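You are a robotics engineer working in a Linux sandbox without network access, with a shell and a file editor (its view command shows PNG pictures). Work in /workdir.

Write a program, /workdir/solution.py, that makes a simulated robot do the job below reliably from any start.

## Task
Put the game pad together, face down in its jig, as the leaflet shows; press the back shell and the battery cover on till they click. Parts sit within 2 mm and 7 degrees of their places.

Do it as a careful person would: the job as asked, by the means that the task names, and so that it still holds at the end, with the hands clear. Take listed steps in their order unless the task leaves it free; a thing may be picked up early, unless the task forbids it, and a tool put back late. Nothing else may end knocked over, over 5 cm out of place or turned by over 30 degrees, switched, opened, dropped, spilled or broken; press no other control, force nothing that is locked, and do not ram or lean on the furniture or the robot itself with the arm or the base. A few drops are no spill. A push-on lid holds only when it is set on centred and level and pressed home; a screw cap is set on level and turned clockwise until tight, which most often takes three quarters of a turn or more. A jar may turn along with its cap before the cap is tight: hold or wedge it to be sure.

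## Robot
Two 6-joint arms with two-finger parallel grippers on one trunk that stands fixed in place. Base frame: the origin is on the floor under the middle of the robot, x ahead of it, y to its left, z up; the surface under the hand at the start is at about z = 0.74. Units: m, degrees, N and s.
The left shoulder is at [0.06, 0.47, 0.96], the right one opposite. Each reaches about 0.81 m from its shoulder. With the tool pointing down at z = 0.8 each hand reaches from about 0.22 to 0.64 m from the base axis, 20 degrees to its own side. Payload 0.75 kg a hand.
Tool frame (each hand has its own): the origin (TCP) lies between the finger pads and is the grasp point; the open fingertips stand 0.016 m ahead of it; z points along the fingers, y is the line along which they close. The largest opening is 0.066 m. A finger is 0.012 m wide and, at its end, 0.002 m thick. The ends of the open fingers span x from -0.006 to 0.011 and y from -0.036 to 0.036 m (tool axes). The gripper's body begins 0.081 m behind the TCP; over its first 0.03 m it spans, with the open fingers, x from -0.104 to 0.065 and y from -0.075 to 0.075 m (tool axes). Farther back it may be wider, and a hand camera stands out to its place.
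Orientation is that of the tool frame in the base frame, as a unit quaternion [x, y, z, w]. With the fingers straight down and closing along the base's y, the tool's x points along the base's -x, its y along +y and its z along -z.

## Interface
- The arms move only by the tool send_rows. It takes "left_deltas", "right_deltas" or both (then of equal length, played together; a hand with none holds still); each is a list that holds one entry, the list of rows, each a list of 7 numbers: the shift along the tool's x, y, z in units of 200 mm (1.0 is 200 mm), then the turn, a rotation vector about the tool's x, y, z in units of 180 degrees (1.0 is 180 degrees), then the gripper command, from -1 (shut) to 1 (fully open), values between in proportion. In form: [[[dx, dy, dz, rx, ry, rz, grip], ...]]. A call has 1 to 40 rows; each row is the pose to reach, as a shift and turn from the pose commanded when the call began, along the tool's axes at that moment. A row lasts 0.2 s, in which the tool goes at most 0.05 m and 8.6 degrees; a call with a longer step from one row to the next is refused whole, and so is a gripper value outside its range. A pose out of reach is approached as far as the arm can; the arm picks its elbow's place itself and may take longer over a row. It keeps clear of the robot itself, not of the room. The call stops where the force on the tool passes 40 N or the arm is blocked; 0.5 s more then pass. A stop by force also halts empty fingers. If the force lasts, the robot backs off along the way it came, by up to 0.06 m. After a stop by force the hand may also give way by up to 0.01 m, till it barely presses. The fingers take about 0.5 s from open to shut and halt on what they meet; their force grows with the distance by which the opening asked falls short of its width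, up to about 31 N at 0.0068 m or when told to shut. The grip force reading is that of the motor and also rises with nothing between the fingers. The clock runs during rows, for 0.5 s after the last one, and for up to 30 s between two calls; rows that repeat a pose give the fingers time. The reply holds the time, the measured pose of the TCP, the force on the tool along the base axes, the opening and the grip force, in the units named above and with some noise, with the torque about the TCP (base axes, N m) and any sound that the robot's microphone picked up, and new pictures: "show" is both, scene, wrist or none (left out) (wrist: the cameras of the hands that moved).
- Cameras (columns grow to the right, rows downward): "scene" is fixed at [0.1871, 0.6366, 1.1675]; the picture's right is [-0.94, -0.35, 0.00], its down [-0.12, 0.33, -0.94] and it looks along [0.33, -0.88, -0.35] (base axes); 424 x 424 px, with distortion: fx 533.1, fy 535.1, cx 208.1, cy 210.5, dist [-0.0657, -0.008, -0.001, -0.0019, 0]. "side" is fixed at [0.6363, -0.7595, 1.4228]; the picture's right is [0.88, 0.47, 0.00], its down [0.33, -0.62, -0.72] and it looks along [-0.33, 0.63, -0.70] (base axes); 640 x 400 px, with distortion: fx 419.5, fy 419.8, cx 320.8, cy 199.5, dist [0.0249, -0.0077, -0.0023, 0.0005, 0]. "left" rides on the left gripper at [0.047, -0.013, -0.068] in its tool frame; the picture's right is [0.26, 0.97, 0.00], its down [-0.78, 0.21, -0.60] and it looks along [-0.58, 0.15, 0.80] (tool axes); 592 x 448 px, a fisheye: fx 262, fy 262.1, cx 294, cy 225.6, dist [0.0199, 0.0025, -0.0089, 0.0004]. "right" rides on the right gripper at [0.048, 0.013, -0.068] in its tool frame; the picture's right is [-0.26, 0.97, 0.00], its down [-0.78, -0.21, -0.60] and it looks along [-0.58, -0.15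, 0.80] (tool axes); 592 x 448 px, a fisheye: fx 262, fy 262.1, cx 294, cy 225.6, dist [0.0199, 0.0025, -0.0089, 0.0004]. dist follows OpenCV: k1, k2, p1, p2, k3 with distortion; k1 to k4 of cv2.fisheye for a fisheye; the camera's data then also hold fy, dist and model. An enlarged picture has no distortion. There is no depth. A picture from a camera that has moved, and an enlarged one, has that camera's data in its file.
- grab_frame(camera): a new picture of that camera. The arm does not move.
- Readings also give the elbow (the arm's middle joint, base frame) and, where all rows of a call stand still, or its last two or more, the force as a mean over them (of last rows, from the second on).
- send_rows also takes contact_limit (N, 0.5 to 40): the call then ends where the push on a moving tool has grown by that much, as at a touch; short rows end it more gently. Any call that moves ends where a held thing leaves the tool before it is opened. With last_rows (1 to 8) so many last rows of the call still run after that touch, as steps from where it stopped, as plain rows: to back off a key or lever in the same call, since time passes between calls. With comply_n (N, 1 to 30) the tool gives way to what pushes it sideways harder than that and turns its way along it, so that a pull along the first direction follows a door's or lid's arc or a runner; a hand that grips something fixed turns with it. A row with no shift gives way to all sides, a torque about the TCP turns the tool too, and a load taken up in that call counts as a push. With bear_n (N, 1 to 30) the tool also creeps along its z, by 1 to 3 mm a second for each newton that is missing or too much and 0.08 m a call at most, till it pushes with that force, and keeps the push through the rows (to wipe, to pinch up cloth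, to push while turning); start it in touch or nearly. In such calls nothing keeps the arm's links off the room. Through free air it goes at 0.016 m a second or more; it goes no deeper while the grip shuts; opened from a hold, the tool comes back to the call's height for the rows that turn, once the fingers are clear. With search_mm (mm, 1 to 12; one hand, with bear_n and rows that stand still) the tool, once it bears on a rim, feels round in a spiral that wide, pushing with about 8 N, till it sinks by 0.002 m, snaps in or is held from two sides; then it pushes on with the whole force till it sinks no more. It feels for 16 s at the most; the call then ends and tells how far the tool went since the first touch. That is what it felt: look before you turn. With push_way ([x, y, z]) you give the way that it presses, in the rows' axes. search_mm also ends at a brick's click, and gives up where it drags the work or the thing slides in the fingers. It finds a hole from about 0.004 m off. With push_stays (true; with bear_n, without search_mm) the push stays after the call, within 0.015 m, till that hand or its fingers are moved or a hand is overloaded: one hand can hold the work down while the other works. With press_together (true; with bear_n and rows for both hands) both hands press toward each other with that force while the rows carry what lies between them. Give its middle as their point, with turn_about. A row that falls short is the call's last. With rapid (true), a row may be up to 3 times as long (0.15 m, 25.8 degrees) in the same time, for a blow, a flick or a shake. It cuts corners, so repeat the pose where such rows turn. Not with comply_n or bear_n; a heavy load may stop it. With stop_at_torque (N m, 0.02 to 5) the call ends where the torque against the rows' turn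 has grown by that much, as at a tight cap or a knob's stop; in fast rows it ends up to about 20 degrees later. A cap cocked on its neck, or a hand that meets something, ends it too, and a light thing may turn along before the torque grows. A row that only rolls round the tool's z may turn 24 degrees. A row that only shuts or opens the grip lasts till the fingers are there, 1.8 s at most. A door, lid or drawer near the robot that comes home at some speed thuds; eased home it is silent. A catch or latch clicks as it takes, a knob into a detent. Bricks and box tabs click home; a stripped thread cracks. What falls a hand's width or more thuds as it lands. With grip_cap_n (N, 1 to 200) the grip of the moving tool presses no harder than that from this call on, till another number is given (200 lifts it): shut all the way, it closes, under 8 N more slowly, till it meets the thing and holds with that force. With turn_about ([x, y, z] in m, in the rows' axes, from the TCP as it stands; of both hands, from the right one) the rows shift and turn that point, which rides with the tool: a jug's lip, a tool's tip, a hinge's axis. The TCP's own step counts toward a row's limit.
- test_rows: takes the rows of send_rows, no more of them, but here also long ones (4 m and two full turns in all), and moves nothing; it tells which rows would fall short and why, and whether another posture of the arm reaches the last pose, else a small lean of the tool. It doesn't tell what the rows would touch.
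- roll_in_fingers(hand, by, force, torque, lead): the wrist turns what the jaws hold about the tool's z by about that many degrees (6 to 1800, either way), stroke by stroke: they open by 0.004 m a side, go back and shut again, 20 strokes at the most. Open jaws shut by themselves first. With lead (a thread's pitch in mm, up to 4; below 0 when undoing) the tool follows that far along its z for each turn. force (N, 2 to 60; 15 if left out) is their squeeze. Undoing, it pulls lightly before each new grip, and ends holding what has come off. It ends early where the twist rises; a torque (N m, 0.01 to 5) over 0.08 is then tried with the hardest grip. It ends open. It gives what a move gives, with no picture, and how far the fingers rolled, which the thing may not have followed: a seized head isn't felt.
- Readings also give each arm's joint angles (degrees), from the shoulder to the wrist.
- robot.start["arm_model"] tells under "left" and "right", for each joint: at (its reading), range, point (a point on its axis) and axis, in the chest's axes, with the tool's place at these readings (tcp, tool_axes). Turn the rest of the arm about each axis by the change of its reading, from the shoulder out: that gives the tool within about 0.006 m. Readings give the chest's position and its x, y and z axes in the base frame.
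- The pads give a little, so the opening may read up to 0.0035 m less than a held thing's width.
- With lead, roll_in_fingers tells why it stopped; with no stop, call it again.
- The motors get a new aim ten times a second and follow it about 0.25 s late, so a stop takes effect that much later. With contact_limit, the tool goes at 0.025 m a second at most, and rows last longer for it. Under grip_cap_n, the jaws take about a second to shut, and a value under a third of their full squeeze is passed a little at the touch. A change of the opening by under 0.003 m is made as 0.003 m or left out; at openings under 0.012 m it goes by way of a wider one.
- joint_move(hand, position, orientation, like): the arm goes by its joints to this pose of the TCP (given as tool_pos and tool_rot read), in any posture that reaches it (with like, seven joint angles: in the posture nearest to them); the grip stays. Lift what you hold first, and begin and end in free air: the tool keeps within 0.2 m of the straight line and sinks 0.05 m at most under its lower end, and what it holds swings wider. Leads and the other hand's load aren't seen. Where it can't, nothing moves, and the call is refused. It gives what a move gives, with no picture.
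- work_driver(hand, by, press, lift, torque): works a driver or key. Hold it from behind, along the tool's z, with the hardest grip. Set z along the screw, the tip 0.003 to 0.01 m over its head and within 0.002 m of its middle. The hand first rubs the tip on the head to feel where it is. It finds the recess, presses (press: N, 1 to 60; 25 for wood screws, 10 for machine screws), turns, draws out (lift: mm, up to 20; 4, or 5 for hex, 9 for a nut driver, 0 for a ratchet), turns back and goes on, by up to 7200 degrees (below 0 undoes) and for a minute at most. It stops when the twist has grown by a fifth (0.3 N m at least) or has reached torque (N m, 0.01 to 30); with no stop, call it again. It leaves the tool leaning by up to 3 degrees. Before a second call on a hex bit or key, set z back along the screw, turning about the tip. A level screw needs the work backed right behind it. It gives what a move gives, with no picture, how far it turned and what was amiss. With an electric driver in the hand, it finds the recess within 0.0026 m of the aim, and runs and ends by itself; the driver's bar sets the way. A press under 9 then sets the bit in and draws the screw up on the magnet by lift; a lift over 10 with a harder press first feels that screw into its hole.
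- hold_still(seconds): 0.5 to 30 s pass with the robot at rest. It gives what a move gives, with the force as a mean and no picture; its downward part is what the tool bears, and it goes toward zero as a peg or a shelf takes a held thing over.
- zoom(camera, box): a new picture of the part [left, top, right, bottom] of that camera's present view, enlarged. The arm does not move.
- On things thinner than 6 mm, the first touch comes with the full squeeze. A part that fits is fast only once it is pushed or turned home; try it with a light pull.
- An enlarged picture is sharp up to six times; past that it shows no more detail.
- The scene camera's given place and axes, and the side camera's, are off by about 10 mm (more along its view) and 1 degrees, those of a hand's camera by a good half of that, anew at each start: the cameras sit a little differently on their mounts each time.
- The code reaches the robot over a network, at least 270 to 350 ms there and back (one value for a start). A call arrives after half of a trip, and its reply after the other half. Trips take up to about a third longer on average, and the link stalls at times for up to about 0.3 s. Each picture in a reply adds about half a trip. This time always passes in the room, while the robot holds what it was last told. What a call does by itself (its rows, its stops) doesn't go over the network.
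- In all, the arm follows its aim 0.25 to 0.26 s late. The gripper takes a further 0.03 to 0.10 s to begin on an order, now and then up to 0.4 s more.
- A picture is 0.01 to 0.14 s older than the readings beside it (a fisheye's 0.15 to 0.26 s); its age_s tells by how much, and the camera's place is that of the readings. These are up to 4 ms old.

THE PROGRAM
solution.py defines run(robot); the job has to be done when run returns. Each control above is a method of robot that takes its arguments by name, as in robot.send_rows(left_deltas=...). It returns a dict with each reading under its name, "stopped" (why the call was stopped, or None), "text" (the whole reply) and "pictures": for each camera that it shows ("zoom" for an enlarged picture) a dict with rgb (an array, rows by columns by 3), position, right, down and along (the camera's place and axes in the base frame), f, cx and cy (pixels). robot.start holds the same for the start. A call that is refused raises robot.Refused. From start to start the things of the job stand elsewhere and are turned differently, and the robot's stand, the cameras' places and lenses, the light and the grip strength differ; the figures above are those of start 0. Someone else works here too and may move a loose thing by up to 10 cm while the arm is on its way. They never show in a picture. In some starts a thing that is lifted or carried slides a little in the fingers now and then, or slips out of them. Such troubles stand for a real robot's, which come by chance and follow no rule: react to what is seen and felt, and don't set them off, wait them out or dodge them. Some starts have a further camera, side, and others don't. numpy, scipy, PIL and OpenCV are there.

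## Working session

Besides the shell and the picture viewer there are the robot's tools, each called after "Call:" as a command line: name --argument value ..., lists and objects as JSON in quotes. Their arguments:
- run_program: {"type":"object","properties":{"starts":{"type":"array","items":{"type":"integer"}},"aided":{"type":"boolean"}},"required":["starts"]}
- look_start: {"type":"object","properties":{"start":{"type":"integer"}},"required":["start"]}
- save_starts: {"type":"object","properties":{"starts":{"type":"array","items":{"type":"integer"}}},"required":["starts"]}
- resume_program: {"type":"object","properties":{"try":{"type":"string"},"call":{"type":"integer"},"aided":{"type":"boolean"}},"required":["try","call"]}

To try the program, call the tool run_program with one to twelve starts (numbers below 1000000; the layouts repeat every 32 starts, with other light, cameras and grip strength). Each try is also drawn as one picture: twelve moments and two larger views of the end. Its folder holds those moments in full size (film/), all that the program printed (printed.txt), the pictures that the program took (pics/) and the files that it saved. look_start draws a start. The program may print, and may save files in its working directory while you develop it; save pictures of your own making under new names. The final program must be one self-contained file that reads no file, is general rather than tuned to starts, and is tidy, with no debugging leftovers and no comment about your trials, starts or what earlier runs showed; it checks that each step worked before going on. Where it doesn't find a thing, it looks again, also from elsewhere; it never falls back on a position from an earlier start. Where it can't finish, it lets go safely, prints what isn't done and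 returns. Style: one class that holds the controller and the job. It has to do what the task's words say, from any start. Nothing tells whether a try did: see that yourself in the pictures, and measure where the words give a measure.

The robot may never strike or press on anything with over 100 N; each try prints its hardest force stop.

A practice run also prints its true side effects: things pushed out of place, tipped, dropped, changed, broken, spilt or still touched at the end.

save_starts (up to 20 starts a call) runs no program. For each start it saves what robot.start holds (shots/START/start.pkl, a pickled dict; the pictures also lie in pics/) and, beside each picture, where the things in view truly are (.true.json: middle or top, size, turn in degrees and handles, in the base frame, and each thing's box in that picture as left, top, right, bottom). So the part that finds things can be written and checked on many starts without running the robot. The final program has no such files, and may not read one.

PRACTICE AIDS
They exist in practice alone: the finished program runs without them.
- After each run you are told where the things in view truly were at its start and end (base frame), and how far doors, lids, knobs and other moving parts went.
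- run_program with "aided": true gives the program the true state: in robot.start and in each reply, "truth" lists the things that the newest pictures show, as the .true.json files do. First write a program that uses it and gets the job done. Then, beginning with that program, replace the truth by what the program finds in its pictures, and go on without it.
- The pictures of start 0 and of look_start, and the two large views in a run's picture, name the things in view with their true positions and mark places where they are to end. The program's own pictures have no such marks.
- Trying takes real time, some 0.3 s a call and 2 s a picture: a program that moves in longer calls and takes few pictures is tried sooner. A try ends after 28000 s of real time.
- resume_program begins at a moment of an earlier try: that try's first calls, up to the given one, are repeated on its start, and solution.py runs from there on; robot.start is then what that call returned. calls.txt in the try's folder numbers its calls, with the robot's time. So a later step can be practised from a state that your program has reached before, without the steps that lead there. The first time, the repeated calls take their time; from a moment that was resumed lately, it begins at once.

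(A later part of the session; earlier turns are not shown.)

```bash
cd /workdir && sed -n 420,860p core.py
```

```text
            rows += [last @ step(change * (i + 1) / count) for i in range(count)]
        for batch in np.array_split(rows, -(-len(rows) // 40)):
            deltas = [[*(difference(arm.aim, row) / np.repeat([200, np.pi], 3)).tolist(),
                       2 * float(arm.grip) / FULL_OPENING - 1] for row in batch]
            reply = self.robot.send_rows(**{f'{arm.name}_deltas': [deltas]}, **options)
            self.read(arm, reply)
            self.clicked |= any(sound in reply['text'] for sound in ('snap', 'click'))
            arm.aim = batch[-1]
            astray = difference(self.forward(arm, arm.q)[0], arm.aim)
            if 'out of reach' in reply['text']:
                self.take_aim(arm)
                raise Unreachable('the arm falls short of a pose')
            if reply['stopped'] or norm(astray[:3]) > 60 or norm(astray[3:]) > 0.25:
                self.take_aim(arm)
                break
        return reply

    def drawn_in(self, arm, hand, *others):
        """The hand pose, drawn toward the shoulder if it lies beyond the usual reach and that of the other poses."""
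        excess = max(0, self.reach(arm, hand) - max(MAX_REACH, *self.reach(arm, np.array(others))))
        inward = (arm.shoulder - hand[:3, 3])[:2]
        return flat(*excess * inward / norm(inward)) @ hand

    def line(self, arm, start, end, pace):
        """Hand poses along a straight line, at most pace apart and closer toward its ends."""
        swing = sum(self.bearings(arm, end)) - sum(self.bearings(arm, start))
        tilt = difference(start, pose(axes=rotation((0, 0, -swing))) @ end)[3:]
        shift = end[:3, 3] - start[:3, 3]
        count = int(1.5 * max(norm(shift) / pace, abs(swing) / 0.12, norm(tilt) / 0.09)) + 1
        hands = [pose(start[:3, 3] + shift * share, rotation((0, 0, swing * share)) @ start[:3, :3] @ rotation(tilt * share))
                 for share in (1 - np.cos(np.linspace(0, np.pi, count + 1)[1:])) / 2]
        return np.array([self.drawn_in(arm, hand, start, end) for hand in hands])

    def route(self, arm, waypoints, pace):
        """Joint angles along straight lines through the hand poses."""
        path = [arm.q]
        for start, end in zip([self.hand_pose(arm), *waypoints], waypoints):
            for hand in self.line(arm, start, end, pace):
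                q = self.joints_for(arm, hand, path[-1])
                path += list(np.linspace(path[-1], q, int(np.abs(q - path[-1]).max() / 0.2) + 2)[1:])
        return path

    def follow(self, arm, path, touching):
        """Take the joints along a path.

        The aim leads each joint by its friction. At the end it goes to the middle of the dead
        band, where the joint does not creep. Free moves also refine the dead band's model.
        """
        aims, lead = [], np.zeros(6)
        for before, q in zip(path, path[1:]):
            sag, band = self.dead_band(arm, q)
            lead = np.clip(lead + 15 * (q - before), -band, band)
            if not aims:
                aims.append(before - sag + 0.8 * lead)
            aims.append(q - sag + lead)
        aims += [aims[-1], path[-1] - sag]
        reply = self.send(arm, [self.forward(arm, q)[0] for q in aims])
        if not touching and not reply['stopped']:
            miss = np.clip(arm.q - path[-1], -0.006, 0.006)
            arm.bias += 0.15 * miss
            arm.slack = np.clip(arm.slack - 0.05 * miss * lead / band, -0.001, 0.003)
        return reply

    def move(self, arm, *waypoints, pace=35, touching=False):
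        return self.follow(arm, self.route(arm, waypoints, pace), touching)

    def creep(self, arm, goal, point, joints, touching=False, stir=0, drift=(0, 0)):
        """Make a small move with only some joints, while friction holds the others.

        The point that rides with the hand goes where the goal pose has it; the wrist alone cannot
        set its height. With stir, the wrist then feels round in a spiral, out to that radius and
        back, and makes up for the drift that the soft arm shows when it presses on something.
        """
        hand = self.hand_pose(arm)
        now = apply(hand @ inv(goal), point)
        tool, jacobian = self.forward(arm, arm.q + arm.errors[:6])
        jacobian[:3] += np.cross(jacobian[3:].T, now - tool[:3, 3]).T

        def turns(change, moving):
            weights = np.array([1, 1, SHOULDER in moving, 12, 12, 60])
            return np.eye(6)[:, moving] @ np.linalg.pinv((jacobian[:, moving].T * weights).T) @ (change * weights)

        end = arm.q + turns(np.r_[point - now, hand[:3, :3] @ difference(hand, goal)[3:]], joints)
        path = list(np.linspace(arm.q, end, int(norm(point - now) / 1.5) + 2))
        if stir:
            turn = np.arange(32) / 8
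            spiral = stir * np.interp(turn, (0, 1.5, 4), (0.3, 1, 0.1)) * np.exp(2j * np.pi * turn) - complex(*drift)
            path += [end + turns(np.r_[spot.real, spot.imag, np.zeros(4)], WRIST) for spot in spiral]
        return self.follow(arm, path, touching)

    def travel(self, arm, goal, height=CROSSING):
        """Go to a pose, crossing the table with the fingertips at least that far above it.

        Where the wrist cannot swing straight round, it takes an easy posture on the way.
        """
        if arm.q[BEND] < 0:
            self.unflip(arm)
        here = self.hand_pose(arm)
        if norm((goal - here)[:2, 3]) < 15 and norm(difference(here, goal)[3:]) < 0.2:
            height = max(here[2, 3], goal[2, 3]) - self.table
        start, end = (self.drawn_in(arm, flat(z=max(0, self.table + height - hand[2, 3])) @ hand, hand)
                      for hand in (here, goal))
        try:
            self.move(arm, start, end, goal)
        except Unreachable:
            middle = self.easiest_hand((start + end)[:3, 3] / 2 + (0, 0, 50), 0, [arm])[1]
            self.move(arm, start, middle, end, goal)

    def set_grip(self, arm, opening, **options):
        arm.grip = float(np.clip(opening, 0, FULL_OPENING))
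        self.send(arm, [arm.aim], **options)

    def park(self, arm):
        self.travel(arm, downward((310, arm.side * 330, self.table + 190), 0, 0), 130)

    # ------------------------------------------------------------------------ pictures

    def photograph(self, arm, points=None):
        """A picture from the hand camera: the whole view, or enlarged round the given points."""
        if points is None:
            picture = self.robot.grab_frame(camera=arm.name)['pictures'][arm.name]
        else:
            wide = self.robot.start['pictures'][arm.name]
            height, width = wide['rgb'].shape[:2]
            pixels = self.project(Record(lens=wide), apply(inv(self.camera_pose(arm, arm.q)), points))
            low, high = np.clip([pixels.min(0), pixels.max(0)], (60, 0), (width - 60, height))
            half = np.clip((high - low).max() / 2, 50, height / 2 - 20)
            centre = np.clip((low + high) / 2, half, np.subtract((width, height), half))
            box = [int(value) for value in np.r_[centre - half, centre + half]]
            picture = self.robot.zoom(camera=arm.name, box=box)['pictures']['zoom']
        return Record(arm=arm, q=arm.q, opening=arm.opening, lens=picture, rgb=picture['rgb'].astype(np.float32))

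    @staticmethod
    def project(view, points):
        """The pixels of points that are given in the camera's frame."""
        lens = view.lens
        if lens.get('model') == 'fisheye':
            radius = np.maximum(norm(points[..., :2], axis=-1), 1e-9)
            angle = np.arctan2(radius, points[..., 2])
            scale = angle * np.polyval([*lens['dist'][::-1], 1], angle ** 2) / radius
        else:
            scale = 1 / np.maximum(points[..., 2], 1e-3)
        return points[..., :2] * scale[..., None] * lens['f'] + (lens['cx'], lens['cy'])

    @staticmethod
    def sample(image, pixels, border=cv2.BORDER_REPLICATE):
        return cv2.remap(image, pixels.astype(np.float32), None, cv2.INTER_LINEAR, borderMode=border)

    @staticmethod
    def tints(rgb, blur=1.0):
        """The logarithms of red over green, of blue over green and of the brightness."""
        levels = np.log(cv2.GaussianBlur(rgb, (0, 0), blur) + 4)
        return np.dstack([levels[..., 0] - levels[..., 1], levels[..., 2] - levels[..., 1], levels.mean(2)])

    @staticmethod
    def commonest_tint(tints):
        """The tint that prevails among the bright pixels, which is the table's."""
        bright = tints[tints[:, 2] > np.percentile(tints[:, 2], 90) - 0.6]
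        tint = np.median(bright, axis=0)
        for _ in range(5):
            tint = np.median(bright[norm(bright[:, :2] - tint[:2], axis=1) < 0.06], axis=0)
        return tint

    @staticmethod
    def colour_map(tints, colour):
        """How well each pixel matches a colour, from 0 to 1. The tints are relative to the table's."""
        red, blue, light = np.moveaxis(tints, 2, 0)
        warm = red - blue
        return {
            'table': lambda: ramp(np.hypot(red, blue), 0.05, 0.03) * ramp(light, -0.7, -0.5),
            'teal': lambda: ramp(red, -0.07, -0.16) * ramp(blue - 0.25 * red, -0.05, 0),
            'green': lambda: ramp(red, -0.04, -0.14) * ramp(blue - 0.25 * red, -0.02, -0.07),
            'orange': lambda: ramp(red, 0.16, 0.26) * ramp(red + 0.7 * blue, 0.04, 0.1),
            'yellow': lambda: ramp(blue, -0.18, -0.3) * ramp(red + 0.6 * blue, 0, -0.05),
            'cream': lambda: ramp(warm + 0.4 * light.clip(0), 0.11, 0.17) * ramp(warm, 0.45, 0.35) * ramp(red, 0, 0.04),
            'white': lambda: ramp(red, 0.015, 0.035) * ramp(warm, 0.25, 0.15) * ramp(light, -0.5, -0.3),
            'dark': lambda: (ramp(light - 12 * red.clip(0, 0.05), -0.7, -0.85) * ramp(red, -0.14, -0.05)
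                             * ramp(warm, 0.35, 0.2)),
        }[colour]().astype(np.float32)

    # ------------------------------------------------------------------------ fitting shapes to pictures

    @staticmethod
    def fingers(opening, length=60, margin=0.0):
        """The ends of both fingers, as bodies in the hand's frame."""
        corners = []
        for back in (-margin, length):
            near, far = 5.03 + 0.194 * back + margin, -5.03 - 0.342 * back - margin
            inner = opening / 2 - 0.08 + 0.095 * back - margin
            outer = opening / 2 + 1.42 + 0.459 * back + margin
            corners += [(x, y, -back) for x in (near, far) for y in (inner, outer)]
        return [solid(np.multiply(corners, (1, side, 1))) for side in (1, -1)]

    @staticmethod
    def hidden(body, eye, points, behind=False):
        """Which points the body hides from the eye; with behind, also those that it stands behind."""
        normals, offsets = body.planes[:, :3], body.planes[:, 3] + 0.05
        slopes = (points - eye) @ normals.T
        crossings = -(normals @ eye + offsets) / np.where(np.abs(slopes) < 1e-9, 1e-9, slopes)
        enter = np.where(slopes < 0, crossings, 0).max(1)
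        leave = np.where(slopes >= 0, crossings, np.inf).min(1)
        return enter < (leave if behind else np.minimum(leave, 1))

    def visible_edges(self, view, shape, placed, obstacles):
        """Points on the shape's edges that the camera sees at that pose in its frame.

        Returns the points, their pixels, the edges' normals in the picture (pointing away from
        the part's colour) and their types: 0 for an outline, 1 for a mark, 2 for a crease.
        """
        loops = []
        for body in shape.solids:
            rays = apply(placed, body.points)
            image = np.float32(rays[:, :2] / rays[:, 2:].clip(1))
            loops.append((body.points[cv2.convexHull(image, clockwise=True, returnPoints=False)[:, 0]], 0))
        loops += [(loop[::-1], 1) for loop in shape.marks] + [(loop, 2) for loop in shape.creases]
        points, ahead, types = [], [], []
        for loop, kind in loops:
            loop = np.vstack([loop, loop[:1]])
            along = np.r_[0, np.cumsum(norm(np.diff(loop, axis=0), axis=1))]
            places = np.linspace(0.03, along[-1], int(np.clip(along[-1] / 0.8, 12, 200)), endpoint=False)
            for target, offset in ((points, 0), (ahead, 0.02)):
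                target.append(np.transpose([np.interp(places + offset, along, column) for column in loop.T]))
            types.append(np.full(len(places), kind))
        points, ahead, types = np.vstack(points), np.vstack(ahead), np.concatenate(types)
        in_camera = apply(placed, points)
        pixels = self.project(view, in_camera)
        tangents = self.project(view, apply(placed, ahead)) - pixels
        normals = tangents[:, ::-1] * (-1, 1) / norm(tangents, axis=1)[:, None].clip(1e-9)
        seen = ((pixels > 4) & (pixels < np.subtract(view.rgb.shape[1::-1], 4))).all(1)
        for bodies, frame, behind in [(shape.solids, placed, False), *obstacles]:
            for body in bodies:
                if not body.hollow and seen.any():
                    seen[seen] = ~self.hidden(body, inv(frame)[:3, 3], apply(inv(frame), in_camera[seen]), behind)
        return points[seen], pixels[seen], normals[seen], types[seen]

    def edge_offsets(self, image, pixels, normals, radius):
        """How far along its normal each edge truly lies, in pixels, and how distinct it is."""
        offsets = np.linspace(-1.3, 1.3, 41) * radius[:, None]
        profiles = np.mean([self.sample(image, (pixels + side * normals[:, ::-1] * (1, -1))[:, None]
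                                        + offsets[..., None] * normals[:, None]) for side in (-1.5, 0, 1.5)], axis=0)
        if image.ndim == 2:
            response = ndimage.correlate1d(profiles, np.r_[np.ones(5), 0, -np.ones(5)] / 5, axis=1).clip(0)
        else:
            slopes = norm(np.gradient(profiles, axis=1), axis=2) / (offsets[:, 1:2] - offsets[:, :1])
            response = np.sqrt(slopes / 10)
        peaks = (response[:, 1:-1] >= response[:, 2:]) & (response[:, 1:-1] > response[:, :-2])
        nearness = np.exp(-(offsets / radius[:, None]) ** 2 * (0.5 if image.ndim == 2 else 1.0))
        scores = (response * nearness)[:, 1:-1] * peaks
        rows, best = np.arange(len(pixels)), scores.argmax(1) + 1
        before, top, after = (response[rows, best + i] for i in (-1, 0, 1))
        fraction = np.clip(0.5 * (before - after) / np.minimum(before - 2 * top + after, -1e-6), -1, 1)
        return offsets[rows, best] + fraction * 0.065 * radius, ramp(top, 0.2, 0.6) * (scores.max(1) > 0)

    def refine(self, view, shape, start, guess, covariance, stages, obstacles):
        """Pull a shape's pose onto the picture's edges, in stages of (image, search radius).

        Returns the pose, the share of edge points that match and how many more match than miss.
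        """
        placed, prior = start, inv(covariance)
        for image, radius in stages:
            points, pixels, normals, types = self.visible_edges(view, shape, placed, obstacles)
            if len(points) < 15:
                return Record(pose=guess, match=0.0, support=-np.inf)
            reach = np.maximum(radius * view.lens['f'] / apply(placed, points)[:, 2], 2.5)
            offsets, strength = self.edge_offsets(image, pixels, normals, reach)
            if image.ndim == 2:
                strength *= types <= (radius <= 4)
            strength *= min(1, (8 if radius > 1 else 50) / len(points))
            jacobian = np.transpose([((self.project(view, apply(placed @ step(change), points)) - pixels)
                                      * normals).sum(1) for change in np.eye(6) * 1e-4]) * 1e4
            noise, change, pull = np.maximum(reach / 5, 0.7), np.zeros(6), prior @ difference(guess, placed)
            for softness in (4, 2, 1, 1, 1):
                misses = (offsets - jacobian @ change) / noise
                weights = strength / (1 + (misses / softness) ** 2) / noise ** 2
                change = np.linalg.solve((jacobian.T * weights) @ jacobian + prior, jacobian.T @ (weights * offsets) - pull)
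            placed = placed @ step(change)
        matched = (strength > 0.3 * strength.max()) & (np.abs(misses) < 1.5)
        change = difference(guess, placed)
        return Record(pose=placed, match=matched.mean(), support=(2 * matched - 1).sum() - change @ prior @ change / 2)

    def fit(self, view, shape, colour, guess, covariance, obstacles=(), turns=(0,)):
        """Fit a shape to a picture, from a guess of its pose in the camera's frame.

        One search first follows the border of the part's colour, another only sharp edges. The
        better one is tried again at each of the turns (degrees) that the part may have. Besides
        what refine gives, the result tells how much of the part's top has the right colour.
        """
        tints = self.tints(view.rgb, 1.5)
        tints -= np.r_[view.arm.white[:2], np.percentile(tints[..., 2], 80)].astype(np.float32)
        colours = self.colour_map(tints, colour)
        edges = cv2.GaussianBlur(np.sqrt(view.rgb / view.rgb.mean() * 30000), (0, 0), 0.8)
        doubt = np.sqrt(np.diag(covariance))
        widest = min(3 * doubt[:3].max() + doubt[3:].max() * shape.size[0], 0.7 * shape.size[0])
        fine = [(edges, radius) for radius in (1.2, 0.8, 0.5, 0.35, 0.3)]
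        searches = [[(colours, radius) for radius in (30, 15, 15, 8, 8, 4, 4, 2) if radius <= widest],
                    [(edges, radius) for radius in (4, 4, 2.5, 2) if radius <= widest]]
        best = max((self.refine(view, shape, guess, guess, covariance, stages, obstacles)
                    for stages in [searches[0] + fine, searches[1] + fine, fine[1:]]), key=lambda result: result.support)
        others = [self.refine(view, shape, best.pose @ flat(yaw=turn), guess @ flat(yaw=turn), covariance, fine, obstacles)
                  for turn in turns[1:]]
        best = max([best, *others], key=lambda result: result.support)
        _, pixels, normals, types = self.visible_edges(view, shape, best.pose, obstacles)
        inside = (pixels - normals * 1.5 * view.lens['f'] / best.pose[2, 3])[types == 0]
        best.tone = 1.0
        if len(inside):
            rim, middle = self.sample(colours, np.array([inside, (inside + inside.mean(0)) / 2])).mean(1)
            best.tone = min(rim, middle + 0.15)
        return best

    def finger_obstacles(self, view):
        return [(self.fingers(view.opening, margin=0.8), view.arm.tips, True)]

    @staticmethod
    def corners(shape, margin):
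        length, width, height = shape.size
        return np.vstack([outline(length + 2 * margin, width + 2 * margin, width / 4 + margin, z, corner_points=3)
                          for z in (-margin / 2, height + margin / 2)])

    # ------------------------------------------------------------------------ finding things on the table

    def top_view(self, view, height):
        """The tints of a wide picture, laid flat on a level at that height above the table."""
        cells = np.moveaxis(np.indices(MAP_SIZE), 0, 2) + MAP_CORNER
        points = apply(inv(self.camera_pose(view.arm, view.q)), np.dstack([cells, np.full(MAP_SIZE, self.table + height)]))
        tints = self.tints(self.sample(view.rgb, self.project(view, points), cv2.BORDER_CONSTANT))
        tints -= view.arm.white.astype(np.float32)
        bare = (np.hypot(tints[..., 0], tints[..., 1]) < 0.04) & (tints[..., 2] > -0.8)
        coarse = np.float32([np.where(bare, tints[..., 2], 0)[::4, ::4], bare[::4, ::4]])
        total, count = ndimage.gaussian_filter(coarse, (0, 6, 6))
        tints[..., 2] -= cv2.resize(total / (count + 1e-3), MAP_SIZE[::-1])
        return tints

    @staticmethod
    def dotted_squares(tints):
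        """The outlines of rubbers in a top view, found by their four black dots."""
        spots = cv2.morphologyEx(tints[..., 2], cv2.MORPH_BLACKHAT, disc(5))
        wide, turns = cv2.dilate(spots, disc(1)), np.arange(0, 90, 7.5)
        scores = np.array([np.min([np.roll(wide, np.rint(dot).astype(int), (0, 1))
                                   for dot in 1.03 * DIAMOND @ flat(yaw=turn)[:2, :2].T], axis=0) for turn in turns])
        pale = (np.hypot(tints[..., 0], tints[..., 1]) < 0.2) & (tints[..., 2] > -0.6)
        labels, count = ndimage.label(ndimage.binary_dilation((scores.max(0) - spots > 0.5) & pale, iterations=2))
        squares = []
        for cell in ndimage.maximum_position(scores.max(0), labels, range(1, count + 1)):
            corners = apply(flat(*cell, 0, turns[scores[:, cell[0], cell[1]].argmax()]), outline(44, 44, 0, 0))
            squares.append(np.rint(corners[:, None, 1::-1]).astype(np.int32))
        return squares

    def detect(self, view, kinds):
        """Patches in a wide picture that have the colour and size of these kinds of part.

        A plausible one also has the expected details and lies on the bare table or on the rest.
        """
        tints = self.top_view(view, 8)
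        eye = self.camera_pose(view.arm, view.q)[:3, 3]
        table = self.colour_map(tints, 'table')
        ground = np.zeros(MAP_SIZE) if self.mat is None else self.ground_map(None)
        on_table = self.mat is None or self.mat.any(1)[:, None]
        found = []
        for kind in kinds:
            shape, colour = SHAPES[KINDS[kind][0]], KINDS[kind][1]
            mask = (self.colour_map(tints, colour) > 0.5) & on_table
            if kind == 'cover' and self.fitted:
                rays = apply(self.shell.pose, block(150, 62, 15, 10, 35).points) - eye
                mask &= ~self.footprint(eye + rays * (self.table + 8 - eye[2]) / rays[:, 2:])
            mask = ndimage.binary_opening(mask, iterations=6 if kind == 'direction key' else 2)
            contours = cv2.findContours(mask.astype(np.uint8), cv2.RETR_EXTERNAL, cv2.CHAIN_APPROX_NONE)[0]
            for contour in [*contours, *(self.dotted_squares(tints) if kind == 'rubber' else ())]:
                (column, row), sides, angle = cv2.minAreaRect(contour)
                centre = np.add((row, column), MAP_CORNER)
                slant = norm(centre - eye[:2]) / (eye[2] - self.table)
                base = min(self.map_value(ground, centre), 40)
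                size = (np.sort(sides)[::-1] + 1) * (1 - max(base - 8, 0) / (eye[2] - self.table))
                excess = (size - shape.size[:2]) / (5 + 0.09 * np.array(shape.size[:2]))
                excess /= np.where(excess > 0, 1 + slant, 1)
                fill = cv2.contourArea(contour) / max(sides[0] * sides[1], 1)
                if abs(excess[0]) > 1.3 or not -2.5 < excess[1] < 1.5 or fill < 0.45 or slant > 2:
                    continue
                patch = cv2.drawContours(np.zeros(MAP_SIZE, np.uint8), [contour], 0, 1, -1)
                distance = cv2.distanceTransform(1 - patch, cv2.DIST_L2, 3)
                surround, beyond = (table[(distance > near) & (distance < near + 6)].mean() for near in (4, 28))
                pierced = (norm(np.argwhere(patch > mask) - (row, column), axis=1) > 25).sum() > 25
                light = tints[cv2.erode(patch, np.ones((9, 9))) > 0, 2]
                plausible = np.abs(excess).max() < 1 and fill > 0.6 and {
                    'rubber': len(light) and np.median(light) - light.min() > 0.5, 'board': True,
                    'front shell': pierced and beyond > 0.45 and surround < 0.65,
                    'back shell': surround > 0.45 and not pierced}.get(kind, surround > 0.45)
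                if kind in ('rubber', 'board') and surround < 0.75 and self.mat is None:
                    base = max(base, REST_HEIGHT)
                seen_at = base + (17 if kind == 'front shell' else 0.55 * shape.size[2])
                centre += (eye[:2] - centre) * (seen_at - 8) / (eye[2] - self.table - 8)
                yaw = 90 - angle if sides[0] > sides[1] else -angle
                found.append(Record(kind=kind, shape=shape, colour=colour, pose=flat(*centre, self.table + base, yaw),
                                    plausible=plausible, doubt=slant + norm(excess) + 3 * (not plausible)))
        return found

    def front_shells(self, views):
        found = [part for view in views for part in self.detect(view, ['front shell']) if part.plausible]
        return sorted(found, key=lambda part: part.doubt)

    @staticmethod
    def same(part, other):
        """Whether two records stand for one thing."""
        return (other.colour == part.colour and (part.kind, other.kind) != ('cover', 'back shell')
                and norm((other.pose - part.pose)[:2, 3]) < 4 + other.shape.size[1] / 2)

    @staticmethod
    def overlap(part, other):
        """Whether two records claim the same room."""
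        return norm((other.pose - part.pose)[:2, 3]) < (part.shape.size[1] + other.shape.size[1]) / 2

    def unknown_parts(self, views, kinds):
        """What may be parts of these kinds in the wide pictures and is not yet known, the likeliest first."""
        found = []
        for part in sorted((part for view in views for part in self.detect(view, kinds)), key=lambda part: part.doubt):
            known = any(self.same(part, other) for other in self.fitted + self.parts + found)
            if not known and (self.mat is None or self.map_value(self.mat, part.pose[:3, 3])):
                found.append(part)
        return found

    def overviews(self, arm, shift):
        """Wide pictures of the arm's side of the table, from places that are shifted forward and outward."""
        views = []
        for x, y, heading, tilt in [(350, 70, 25, 0), (440, 130, 10, 10), (440, 300, 0, 5), (350, 300, -5, 0)]:
            place = (x + shift[0], arm.side * (y + shift[1]), self.table + 170)
            with suppress(Unreachable):
                self.travel(arm, downward(place, -arm.side * heading, tilt), 130)
            views.append(self.photograph(arm))
        if arm.white is None:
            arm.white = self.commonest_tint(self.tints(views[0].rgb)[60:260, 200:400].reshape(-1, 3))
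        return views

    def map_clutter(self, views):
        """Map the work area. What is not bare table stands low within it, and tall beyond the table's borders."""
        bare = np.max([self.colour_map(self.top_view(view, 0), 'table') for view in views], axis=0) > 0.5
        bare = ndimage.binary_opening(bare, iterations=3) | self.footprint(apply(self.shell.pose, outline(220, 105, 5, 0)))
        whole = bare.copy()
        for part in self.parts:
            raised = part.pose[2, 3] > self.table + 4
            patch = self.footprint(apply(part.pose, self.corners(part.shape, 35 if raised else 14)))
            whole |= patch & (part.shape.size[0] > 40)
            bare |= patch & (not raised)
```

```bash
cd /workdir && sed -n 860,1260p core.py
```

```text
            bare |= patch & (not raised)
        labels = ndimage.label(whole)[0]
        whole = ndimage.binary_fill_holes(labels == np.bincount(labels[whole]).argmax())
        distances = norm(np.moveaxis(np.indices(MAP_SIZE), 0, 2) + MAP_CORNER - self.shell.pose[:2, 3], axis=2)
        low = ndimage.binary_opening(whole & ~bare, iterations=4)
        near_edge = np.flatnonzero(whole.sum(1) > 300)[0]
        whole[:near_edge + 20] = whole[near_edge + 20]
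        self.mat = ndimage.binary_erosion(whole, iterations=10) & (distances < WORK_RADIUS)
        self.mat[:near_edge] = False
        labels = ndimage.label(self.mat)[0]
        self.mat = labels == np.bincount(labels[self.mat]).argmax()
        whole[:near_edge + 20] = True
        self.clutter = np.clip(2.5 * ndimage.distance_transform_edt(~whole), (REST_HEIGHT - 2) * low, 130)

    def survey(self, views):
        """Note the loose parts and the clutter round the jig. Returns whether all the parts were seen."""
        self.parts, self.mat = [], None
        off_jig = self.height_map(None, 3) == 0
        self.parts = [part for part in self.unknown_parts(views, list(KINDS)[1:])
                      if part.plausible and self.map_value(off_jig, part.pose[:3, 3])]
        self.map_clutter(views)
        self.parts = [part for part in self.parts if self.map_value(self.mat, part.pose[:3, 3])]
        return not Counter(task.kind for task in STEPS) - Counter(part.kind for part in self.parts)

    # ------------------------------------------------------------------------ calibration

    def measure_fingers(self, arm):
        """Find the fingertips in the camera's frame, which also tells where the camera truly sits."""
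        self.set_grip(arm, 30)
        shape = Record(size=(30, 30, 1), solids=self.fingers(arm.opening, length=45), marks=[], creases=[])
        ends = np.array([(x, y, z) for x in (-9, 9) for y in (-27, 27) for z in (6, -14)])
        results = []
        for x, y in [(400, 170), (340, 90), (420, 60), (330, 230)]:
            self.travel(arm, downward((x, arm.side * y, self.table + 110), -arm.side * 50, 0), 110)
            view = self.photograph(arm, apply(self.hand_pose(arm), ends))
            results += [self.fit(view, shape, 'dark', flat(z=depth) @ arm.tips, spread(9, 9, 9, 0.8, 0.8))
                        for depth in (0, 12, -12)]
            best = max(results, key=lambda result: result.support)
            if best.match > 0.95:
                break
        if best.match < FAIR_MATCH:
            raise RuntimeError(f'the {arm.name} camera does not get a clear view of its fingers')
        arm.mount, arm.tips = arm.mount @ arm.tips @ inv(best.pose), best.pose
        self.set_grip(arm, FULL_OPENING)

    def viewpoints(self, arm):
        """Hand poses, varied in heading and tilt, from which the camera sees the front shell."""
        centre = apply(self.shell.pose, np.array([0, 0, 17]))
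        azimuth = np.degrees(self.bearings(arm, self.shell.pose)[0])
        camera = inv(arm.tips)
        ray = camera[:3, :3] @ (0, -0.28, 0.96)
        poses = []
        for turn, tilts, nearest in [(0, (25, 35, 45), 170), (45, (10, 25, 40), 190), (25, (35, 45), 280),
                                     (-25, (40, 45), 200), (-45, (10, 25, 40), 190), (0, (0, 10, 20, 30), 200)]:
            options = [downward(centre, azimuth + turn, tilt) @ pose(-camera[:3, 3] - distance * ray)
                       for tilt in tilts for distance in range(nearest, nearest + 150, 25)]
            poses += [hand for hand in options if self.strain(arm, hand) < 8 and hand[0, 3] > 240][:1]
        return poses

    def solve_calibration(self):
        """Fit the errors of both arms, and the front shell's place, to all sightings of that shell."""
        doubts = np.tile(np.r_[np.radians([1, 1.2, 1.2, 2.5, 2, 3]), 1.5, 1.5, 1.5, np.radians([0.4] * 3)], 2)
        noise = np.repeat([0.5, np.radians(0.15)], 3)

        def residuals(values):
            errors, shell = dict(zip(('left', 'right'), values[:24].reshape(2, 12))), flat(*values[24:])
            misses = [difference(shell, self.camera_pose(arm, q, errors[arm.name]) @ seen) / noise
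                      for arm, q, seen in self.sightings]
            return np.r_[np.ravel(misses), values[:24] / doubts, (values[26] - TABLE_HEIGHT) / 3]

        start = np.r_[self.arms[0].errors, self.arms[1].errors, self.shell.pose[:3, 3], yaw_of(self.shell.pose)]
        values = least_squares(residuals, start, x_scale=np.r_[doubts, 5, 5, 5, 1], loss='soft_l1', f_scale=2).x
        self.arms[0].errors, self.arms[1].errors = values[:24].reshape(2, 12)
        self.shell.pose, self.table = flat(*values[24:]), values[26]

    def calibrate(self, arm):
        """Learn the arm's errors by looking at the front shell from several sides."""
        count, shell = 0, self.shell
        near, far = spread(5, 5, 5, 1.5, 2), spread(20, 20, 25, 4, 5)
        for hand in self.viewpoints(arm) * 2:
            with suppress(Unreachable):
                self.travel(arm, hand, 90)
            guess = shell.pose if count else (self.front_shells([self.photograph(arm)]) + [shell])[0].pose
            view = self.photograph(arm, apply(guess, self.corners(shell.shape, 15)))
            camera = self.camera_pose(arm, view.q)
            results = (self.fit(view, shell.shape, 'teal', inv(camera) @ guess @ flat(z=rise, yaw=turn), doubt,
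                                self.finger_obstacles(view), (0, 180))
                       for doubt, rise, turn in [(near, 0, 0), (far, 0, 0), (far, 0, 180), (far, -15, 0), (far, 15, 180)])
            result = next((result for result in results if result.match > 0.8), None)
            if result:
                if not self.sightings:
                    shell.pose = camera @ result.pose
                self.sightings.append((arm, view.q, result.pose))
                self.solve_calibration()
                count += 1
                if count == 6:
                    break
        if count < 3:
            raise RuntimeError(f'the {arm.name} camera does not get a clear view of the front shell')

    def prepare(self):
        """Look over the table, calibrate both arms and find the parts."""
        views = []
        for arm in self.arms:
            self.take_aim(arm)
            self.park(arm)
        for shift in VIEW_SHIFTS:
            for arm in self.arms:
                self.clear_way(arm)
                views += self.overviews(arm, shift)
                if shift is VIEW_SHIFTS[0]:
                    self.measure_fingers(arm)
            shells = self.front_shells(views)
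            if shells:
                break
        else:
            raise RuntimeError('the front shell is not to be seen')
        self.shell = shells[0]
        for arm in self.arms:
            self.clear_way(arm)
            self.calibrate(arm)
        if not self.survey(views):
            for arm in self.arms:
                self.clear_way(arm)
                views += self.overviews(arm, VIEW_SHIFTS[1])
            self.survey(views)

    # ------------------------------------------------------------------------ planning

    @staticmethod
    def map_cells(points):
        return np.clip(np.rint(points[..., :2] - MAP_CORNER).astype(int), 0, np.subtract(MAP_SIZE, 1))

    def map_value(self, layer, points):
        cells = self.map_cells(points)
        return layer[cells[..., 0], cells[..., 1]]

    def footprint(self, points):
        """The map's cells under the convex body round some points."""
        hull = cv2.convexHull(self.map_cells(points)[:, ::-1].astype(np.int32))
        return cv2.fillConvexPoly(np.zeros(MAP_SIZE, np.uint8), hull, 1) > 0

    def height_map(self, without, margin):
        """How high the jig and the parts but one stand above the table, widened by the margin."""
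        heights = np.zeros(MAP_SIZE, np.float32)
        bodies = [apply(self.shell.pose, points) for points in JIG]
        others = [apply(part.pose, body.points) for part in self.fitted + self.parts if part is not without
                  for body in part.shape.solids]
        for index, points in enumerate(bodies + others):
            layer = self.footprint(points)
            top = points[:, 2].max() - self.table
            heights[layer] = top if index < len(bodies) else np.maximum(heights[layer], top)
        return cv2.dilate(heights, disc(margin))

    def ground_map(self, without):
        """How high a part would lie that has fallen there."""
        return np.maximum(self.height_map(without, 0), self.clutter)

    def needed_lift(self, heights, hands, closed, opened, load=()):
        """How much higher the hand and the points of its load would have to be to touch nothing, between two openings."""
        back, across = np.reshape(np.meshgrid([0, 3, 7, 12, 20, 35, 60], np.linspace(0, 1, 5)), (2, -1))
        x = 5 + 0.194 * back - across * (10 + 0.536 * back)
        fingers = [(x, side * (opened / 2 + 1.5 + 0.46 * back), -back) for side in (1, -1)]
        fingers += [(x[back == 0], np.full(5, side * closed / 2), np.zeros(5)) for side in (1, -1)]
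        body = [(x, y, z) for x in (-104, -50, 0, 65) for y in (-75, -35, 0, 35, 75) for z in (-97, -160, -240)]
        body += [(60, y, -80) for y in (-25, 0, 25)] + list(load)
        points = np.vstack([np.hstack(fingers).T, body])
        points = np.einsum('...ij,nj->...ni', hands[..., :3, :3], points) + hands[..., None, :3, 3]
        return (self.map_value(heights, points) + self.table - points[..., 2]).max(-1)

    @staticmethod
    def grips(part, stretched):
        """The ways to hold a part: the hand's pose in the part's frame, and what speaks against each.

        A stretched arm may take it nearer its end and with the fingers leaning farther. It may also
        come to it askew, as the part swings square between the closing fingers.
        """
        force, levels, sides = GRIPS[KINDS[part.kind][0]]
        angular = stretched and part.shape.size[0] > 31
        grips = []
        for level, (heading, width, shift), skew in product(levels, sides, (0, -10, 10, -20, 20) if angular else (0,)):
            shift -= angular * min((sum(part.shape.size[:2]) - width) / 4, 22 if shift else 14) * (1 - abs(skew) / 40)
            span = round(width / np.cos(np.radians(skew)) + 12 * abs(np.tan(np.radians(skew))))
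            for tilt in range(0, 55 if stretched else 45, 5) if span < FULL_OPENING - 6 else ():
                ahead = -5 + 0.12 * tilt + 5 * np.cos(np.radians(tilt))
                hand = downward((ahead, 0, level + 5 * np.sin(np.radians(tilt))), 0, tilt)
                approach, hand = (flat(yaw=heading) @ flat(shift, yaw=turn) @ hand for turn in (skew, 0))
                cost = (((tilt - 10) / 15) ** 2 + (shift / 20) ** 2 + (skew / 4) ** 2
                        + 3 * levels.index(level) + 8 * (width < 12))
                grips.append(Record(approach=approach, span=span, hand=hand, width=width, level=level,
                                    force=force, cost=cost))
        return grips

    def crowding(self, part, hands, widths, gap, limit):
        """What speaks against hand poses for want of room; infinite if they need a lift over the limit."""
        widths = np.broadcast_to(widths, hands.shape[:-2])
        costs = np.zeros(widths.shape)
        maps = [self.height_map(part, margin) for margin in (1, 3, 6)] + [self.clutter]
        for width in np.unique(widths):
            chosen = widths == width
            opened = min(width + gap, FULL_OPENING)
            tight, near, wide, tall = (self.needed_lift(heights, hands[chosen], width, opened).clip(0) for heights in maps)
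            cost = 0.5 * tight + 0.4 * near + 0.15 * wide + 0.3 * (tall - 2).clip(0)
            costs[chosen] = np.where(tight > limit, np.inf, cost)
        return costs

    def free_room(self, part):
        """How far each map cell is from the work area's border and from all things but the part."""
        return ndimage.distance_transform_edt(self.mat & (self.ground_map(part) < 1))

    def spare_places(self, part):
        """Poses on the bare table where the part can be laid down to be gripped anew."""
        free = self.free_room(part)
        turns = [0] if part.shape is SHAPES['button'] else ALL_ROUND
        places = [flat(x, y, self.table, yaw) for x in range(270, 500, 20) for y in range(-280, 300, 20)
                  if self.map_value(free, np.array([x, y])) > part.shape.size[1] * 0.7 + 20 for yaw in turns]
        places = np.array(places).reshape(-1, 4, 4)
        rims = np.einsum('pij,nj->pni', places[:, :3, :3], outline(*part.shape.size[:2], 1, 0)) + places[:, None, :3, 3]
        return places[self.map_value(free, rims).min(1) > 12]

    def seats(self, task):
        return np.array([task.seat @ flat(yaw=turn) for turn in task.turns])

    def plan(self, part, task):
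        """The best arm and grip for the part, and a spare place to take it to if it cannot go straight to its seat."""
        if lean(part.pose) > TOPPLED:
            return self.plan_righting(part)
        return self.plan_upright(part, task, stretched=False) or self.plan_upright(part, task, stretched=True)

    def plan_upright(self, part, task, stretched):
        """A plan for a part that lies the right way up. A stretched arm only fetches it nearer."""
        grips = self.grips(part, stretched)
        approaches, spans, hands, widths, levels, costs = map(np.array, zip(*[
            (grip.approach, grip.span, grip.hand, grip.width, grip.level, grip.cost) for grip in grips]))
        raised = part.pose[2, 3] > self.table + 4
        picks = flat(z=0 if raised else self.table - part.pose[2, 3]) @ part.pose @ approaches
        puts = self.base_of(task).pose @ self.seats(task)[:, None] @ hands
        pick_costs = costs + self.crowding(part, picks, spans, PICK_GAP, 1.5) + 30 * (raised & (levels == 0))
        put_costs = self.crowding(part, puts, widths, RELEASE_GAP, task.entry - 2.5)
        picking = np.array([pick_costs + self.strain(arm, picks, LEEWAY * stretched) for arm in self.arms])
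        putting = np.array([(put_costs + self.strain(arm, puts)).min(0) for arm in self.arms])
        direct = np.where(stretched, np.inf, picking + putting)
        arm, grip = np.unravel_index(direct.argmin(), direct.shape)
        best = Record(cost=direct.min(), arm=self.arms[arm], grip=grips[grip], spare=None)
        if best.cost > RELAY_COST:
            places = self.spare_places(part)
            resting = np.array([self.strain(arm, places[:, None] @ hands) for arm in self.arms])
            first = resting + picking[:, None]
            second = resting + np.where(levels < 0, np.inf, costs + putting)[:, None]
            totals = first.min((0, 2), initial=np.inf) + second.min((0, 2), initial=np.inf) + RELAY_COST
            if totals.min(initial=np.inf) < best.cost:
                place = totals.argmin()
                arm, grip = np.unravel_index(first[:, place].argmin(), picking.shape)
                best = Record(cost=totals.min(), arm=self.arms[arm], grip=grips[grip], spare=places[place])
        return best if np.isfinite(best.cost) else None

    def toppled_grips(self, part):
        """The ways to hold a part that is not upright: hand poses, widths and what speaks against each."""
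        shape, heights = part.shape, self.height_map(part, 1)
        round_part = shape.size[0] == shape.size[1]
        axis = np.cross(part.pose[:3, 2], (0, 0, 1)) if round_part else part.pose[:3, 0]
        centre, grips = apply(part.pose, np.array([0, 0, 0.65 * shape.size[2]])), []
        for turn in range(0, 360, 30):
            heading = np.degrees(np.arctan2(axis[1], axis[0])) + turn
            hands = np.array([downward(centre, heading, tilt) @ flat(z=2) for tilt in RIGHTING_TILTS])
            width = round(np.ptp(surface(shape, part.pose) @ hands[0, :3, 1]))
            lifts = (self.needed_lift(heights, hands, width, width + PICK_GAP) + 1).clip(0)
            askew = turn % 90 > 0 and not (round_part and lean(part.pose) > 160)
            if 0.7 * shape.size[0] < width < FULL_OPENING - PICK_GAP:
                grips += [(flat(z=lift) @ hand, width, lift + 70 * askew) for hand, lift in zip(hands, lifts) if lift < 7]
        return grips

    def plan_righting(self, part):
        """A plan to turn a toppled part upright and to lay it down so.

        The wrist swings farthest sideways. Where it cannot right the part at once, it lays it on
        its side with its top pointing that way, well away from the table's edge.
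        """
        grips = self.toppled_grips(part)
        if not grips:
            return None
        picks, widths, costs = map(np.array, zip(*grips))
        pick_costs = costs + self.crowding(part, picks, widths, PICK_GAP, 1.5)
        spots = np.unique(self.spare_places(part)[:, :3, 3], axis=0)[::4] + (0, 0, max(7, part.shape.size[1] / 2))
        puts = np.array([downward((0, 0, 0), heading, tilt) for heading in range(-150, 180, 30) for tilt in RIGHTING_TILTS])
        puts = np.concatenate([pose(spot) @ puts for spot in spots])
        put_costs = self.crowding(part, puts, widths.max(), RELEASE_GAP, 0)
        put_costs += norm((puts - part.pose)[:, :2, 3], axis=1) / 200
        tops = np.einsum('pij,kj->pki', puts[:, :3, :3], (inv(picks) @ part.pose)[:, :3, 2])
        leans, facing = np.degrees(np.arccos(tops[..., 2].clip(-1, 1))), np.arctan2(tops[..., 1], tops[..., 0])
        settled = np.select([leans < 15, leans < 115], [0, 80], 180)
        brink = 2 * ramp(self.map_value(ndimage.distance_transform_edt(self.mat), puts[:, :3, 3]), 100, 40)
        plans = []
        for arm in self.arms:
            cramped = (ramp(norm(puts[:, :2, 3] - arm.shoulder[:2], axis=1), 450, 600)
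                       + ramp(puts[:, 0, 3] - TRUNK_FRONT, 90, 60) + brink)
            awkward = 15 * (np.cos(facing - self.bearings(arm, puts)[0][:, None]) ** 2 + cramped[:, None])
            totals = ((settled + np.abs(leans - settled)) / 2 + awkward * (settled > 0)
                      + pick_costs + self.strain(arm, picks) + (put_costs + self.strain(arm, puts))[:, None])
            put, pick = np.unravel_index(totals.argmin(), totals.shape)
            hand, width, force = inv(part.pose) @ picks[pick], widths[pick], GRIPS[KINDS[part.kind][0]][0]
            grip = Record(approach=hand, span=width, hand=hand, width=width, level=None, force=force)
            place = puts[put] @ inv(hand)
            place[2, 3] += self.table - surface(part.shape, place)[:, 2].min()
            plans.append(Record(cost=totals.min(), arm=arm, grip=grip, spare=place))
        best = min(plans, key=lambda plan: plan.cost)
        return best if np.isfinite(best.cost) else None

    def best_seat(self, arm, part, task):
        """The turn of the seat that suits the part as it sits in the hand, or None if none does."""
        seats = self.seats(task)
        hands = self.base_of(task).pose @ seats @ inv(arm.held)
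        costs = self.crowding(part, hands, arm.width, RELEASE_GAP, task.entry - 2) + self.strain(arm, hands, LEEWAY - 2)
        return seats[costs.argmin()] if np.isfinite(costs.min()) else None

    def base_of(self, task):
        return next(part for part in [self.shell, *self.fitted] if part.kind == task.base)

    # ------------------------------------------------------------------------ close looks

    def cross_turn(self, view, placed, obstacles, doubt):
        """By how many degrees to turn the key so that the cross under its disc lies on sharp edges."""
        image = cv2.GaussianBlur(np.sqrt(view.rgb / view.rgb.mean() * 30000), (0, 0), 1.2).mean(2)
        turns, scores = np.arange(-45, 45), []
        for turn in turns:
            points, pixels, normals, _ = self.visible_edges(view, SHAPES['key'], placed @ flat(yaw=turn), obstacles)
            low = points[:, 2] < 7.5
            scores.append(0)
            if low.any():
                levels = self.sample(image, pixels[low, None] + np.c_[-4:5:2] * normals[low, None])
                sharpness = np.abs(levels @ (0, -1, 0, 1, 0)) - np.abs(levels @ (-1, 1, 0, -1, 1))
                scores[-1] = (np.sqrt(sharpness.clip(0, 9)) - 1).sum()
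        return turns[np.argmax(scores - np.minimum(np.radians(turns) ** 2 / doubt / 2, 8))]

    def shows_dots(self, view, placed):
        """Whether a rubber has its black dots up."""
        spots = np.array([np.c_[DIAMOND, np.full(4, 3.25)], outline(20, 20, 0, 2.5, corner_points=1)])
        dots, between = self.sample(self.tints(view.rgb)[..., 2], self.project(view, apply(placed, spots)))
        return between.max() - np.median(dots) > 0.6

    def surroundings(self, part, camera):
        """The bodies that may hide a part, with their poses in the camera's frame."""
        others = [other for other in [self.shell, *self.fitted, *self.parts]
                  if other is not part and norm(other.pose[:3, 3] - part.pose[:3, 3]) < 150]
        obstacles = [(other.shape.solids, inv(camera) @ other.pose, False) for other in others]
        if part is not self.shell:
            obstacles.append(([FLOOR], inv(camera) @ self.shell.pose, False))
        return obstacles

    def close_up(self, arm, part, margin):
        return self.photograph(arm, apply(part.pose, self.corners(part.shape, margin)))

    def sight(self, view, part, guess, doubt, turns=(0,)):
        """Fit a part to a picture. The guess and the result's pose are in the base frame."""
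        camera = self.camera_pose(view.arm, view.q)
        obstacles = self.finger_obstacles(view) + self.surroundings(part, camera)
        result = self.fit(view, part.shape, part.colour, inv(camera) @ guess, doubt, obstacles, turns)
        if part.kind == 'direction key' and doubt[5, 5] > np.radians(2.5) ** 2 and result.tone > 0.3:
            turned = result.pose @ flat(yaw=self.cross_turn(view, result.pose, obstacles, doubt[5, 5]))
            result = self.fit(view, part.shape, part.colour, turned, spread(0.5, 0.5, 0.5, 0.3, 0.5), obstacles)
        coloured = result.tone > (0.85 if part.colour == 'teal' else 0.4)
        likely = coloured and (part.kind != 'rubber' or self.shows_dots(view, result.pose))
        result.good, result.fair = (likely and result.match > least for least in (GOOD_MATCH, FAIR_MATCH))
        result.pose = camera @ result.pose
        return result

    def sight_base(self, view, task):
        """The pose of what a step's part goes onto, as this picture has it."""
        base = self.base_of(task)
        result = self.sight(view, base, base.pose, spread(0.7, 0.7, 0.7, 0.2, 0.25))
        return result.pose if result.match > 0.6 else base.pose

    def sight_held(self, arm, part, margin=5):
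        """Look how the part sits in the hand. Returns the picture, or None if the part is not seen there."""
        part.pose = self.hand_pose(arm) @ arm.held
        if not max(arm.width - 9, 6) < arm.opening < arm.width + 3:
            return None
        view = self.close_up(arm, part, margin)
        hand, best = self.hand_pose(arm), None
        spin = spread(0, 0, 0, 0, 5 * (part.kind == 'direction key'))    # a disc may roll between the fingers
        for shift, pivot in [(0, 0), (3, 0), (0, 15), (0, -15), (6, 0), (0, 30), (0, -30)]:
            held = step((0, 0, shift, 0, np.radians(pivot), 0)) @ arm.held
            result = self.sight(view, part, hand @ held, carry_spread(spread(1.5, 0.5, 1.5, 2, 2, pitch=4), held) + spin)
            if best is None or result.match > best.match + 0.08 and result.support > best.support + 8:
                best = result
            if best.match > 0.88:
                break
        if best.match > FAIR_MATCH:
            part.pose, arm.held = best.pose, inv(hand) @ best.pose
            return view

    # ------------------------------------------------------------------------ finding a part

    def easiest_hand(self, point, tilt, arms):
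        """The arm and hand pose that reach a point most easily, with about that tilt."""
        options = [(arm, downward(point, heading, leaning), ((leaning - tilt) / 15) ** 2 + (arm is not self.busy))
                   for arm in arms for heading in range(-90, 91, 15) for leaning in range(0, 45, 5)]
        return min(options, key=lambda option: self.strain(*option[:2]) + option[2])[:2]

    def resting_place(self, ground, shape, place):
        """The pose in which a shape would lie on the ground under a level place: on the lowest plane that clears it."""
```

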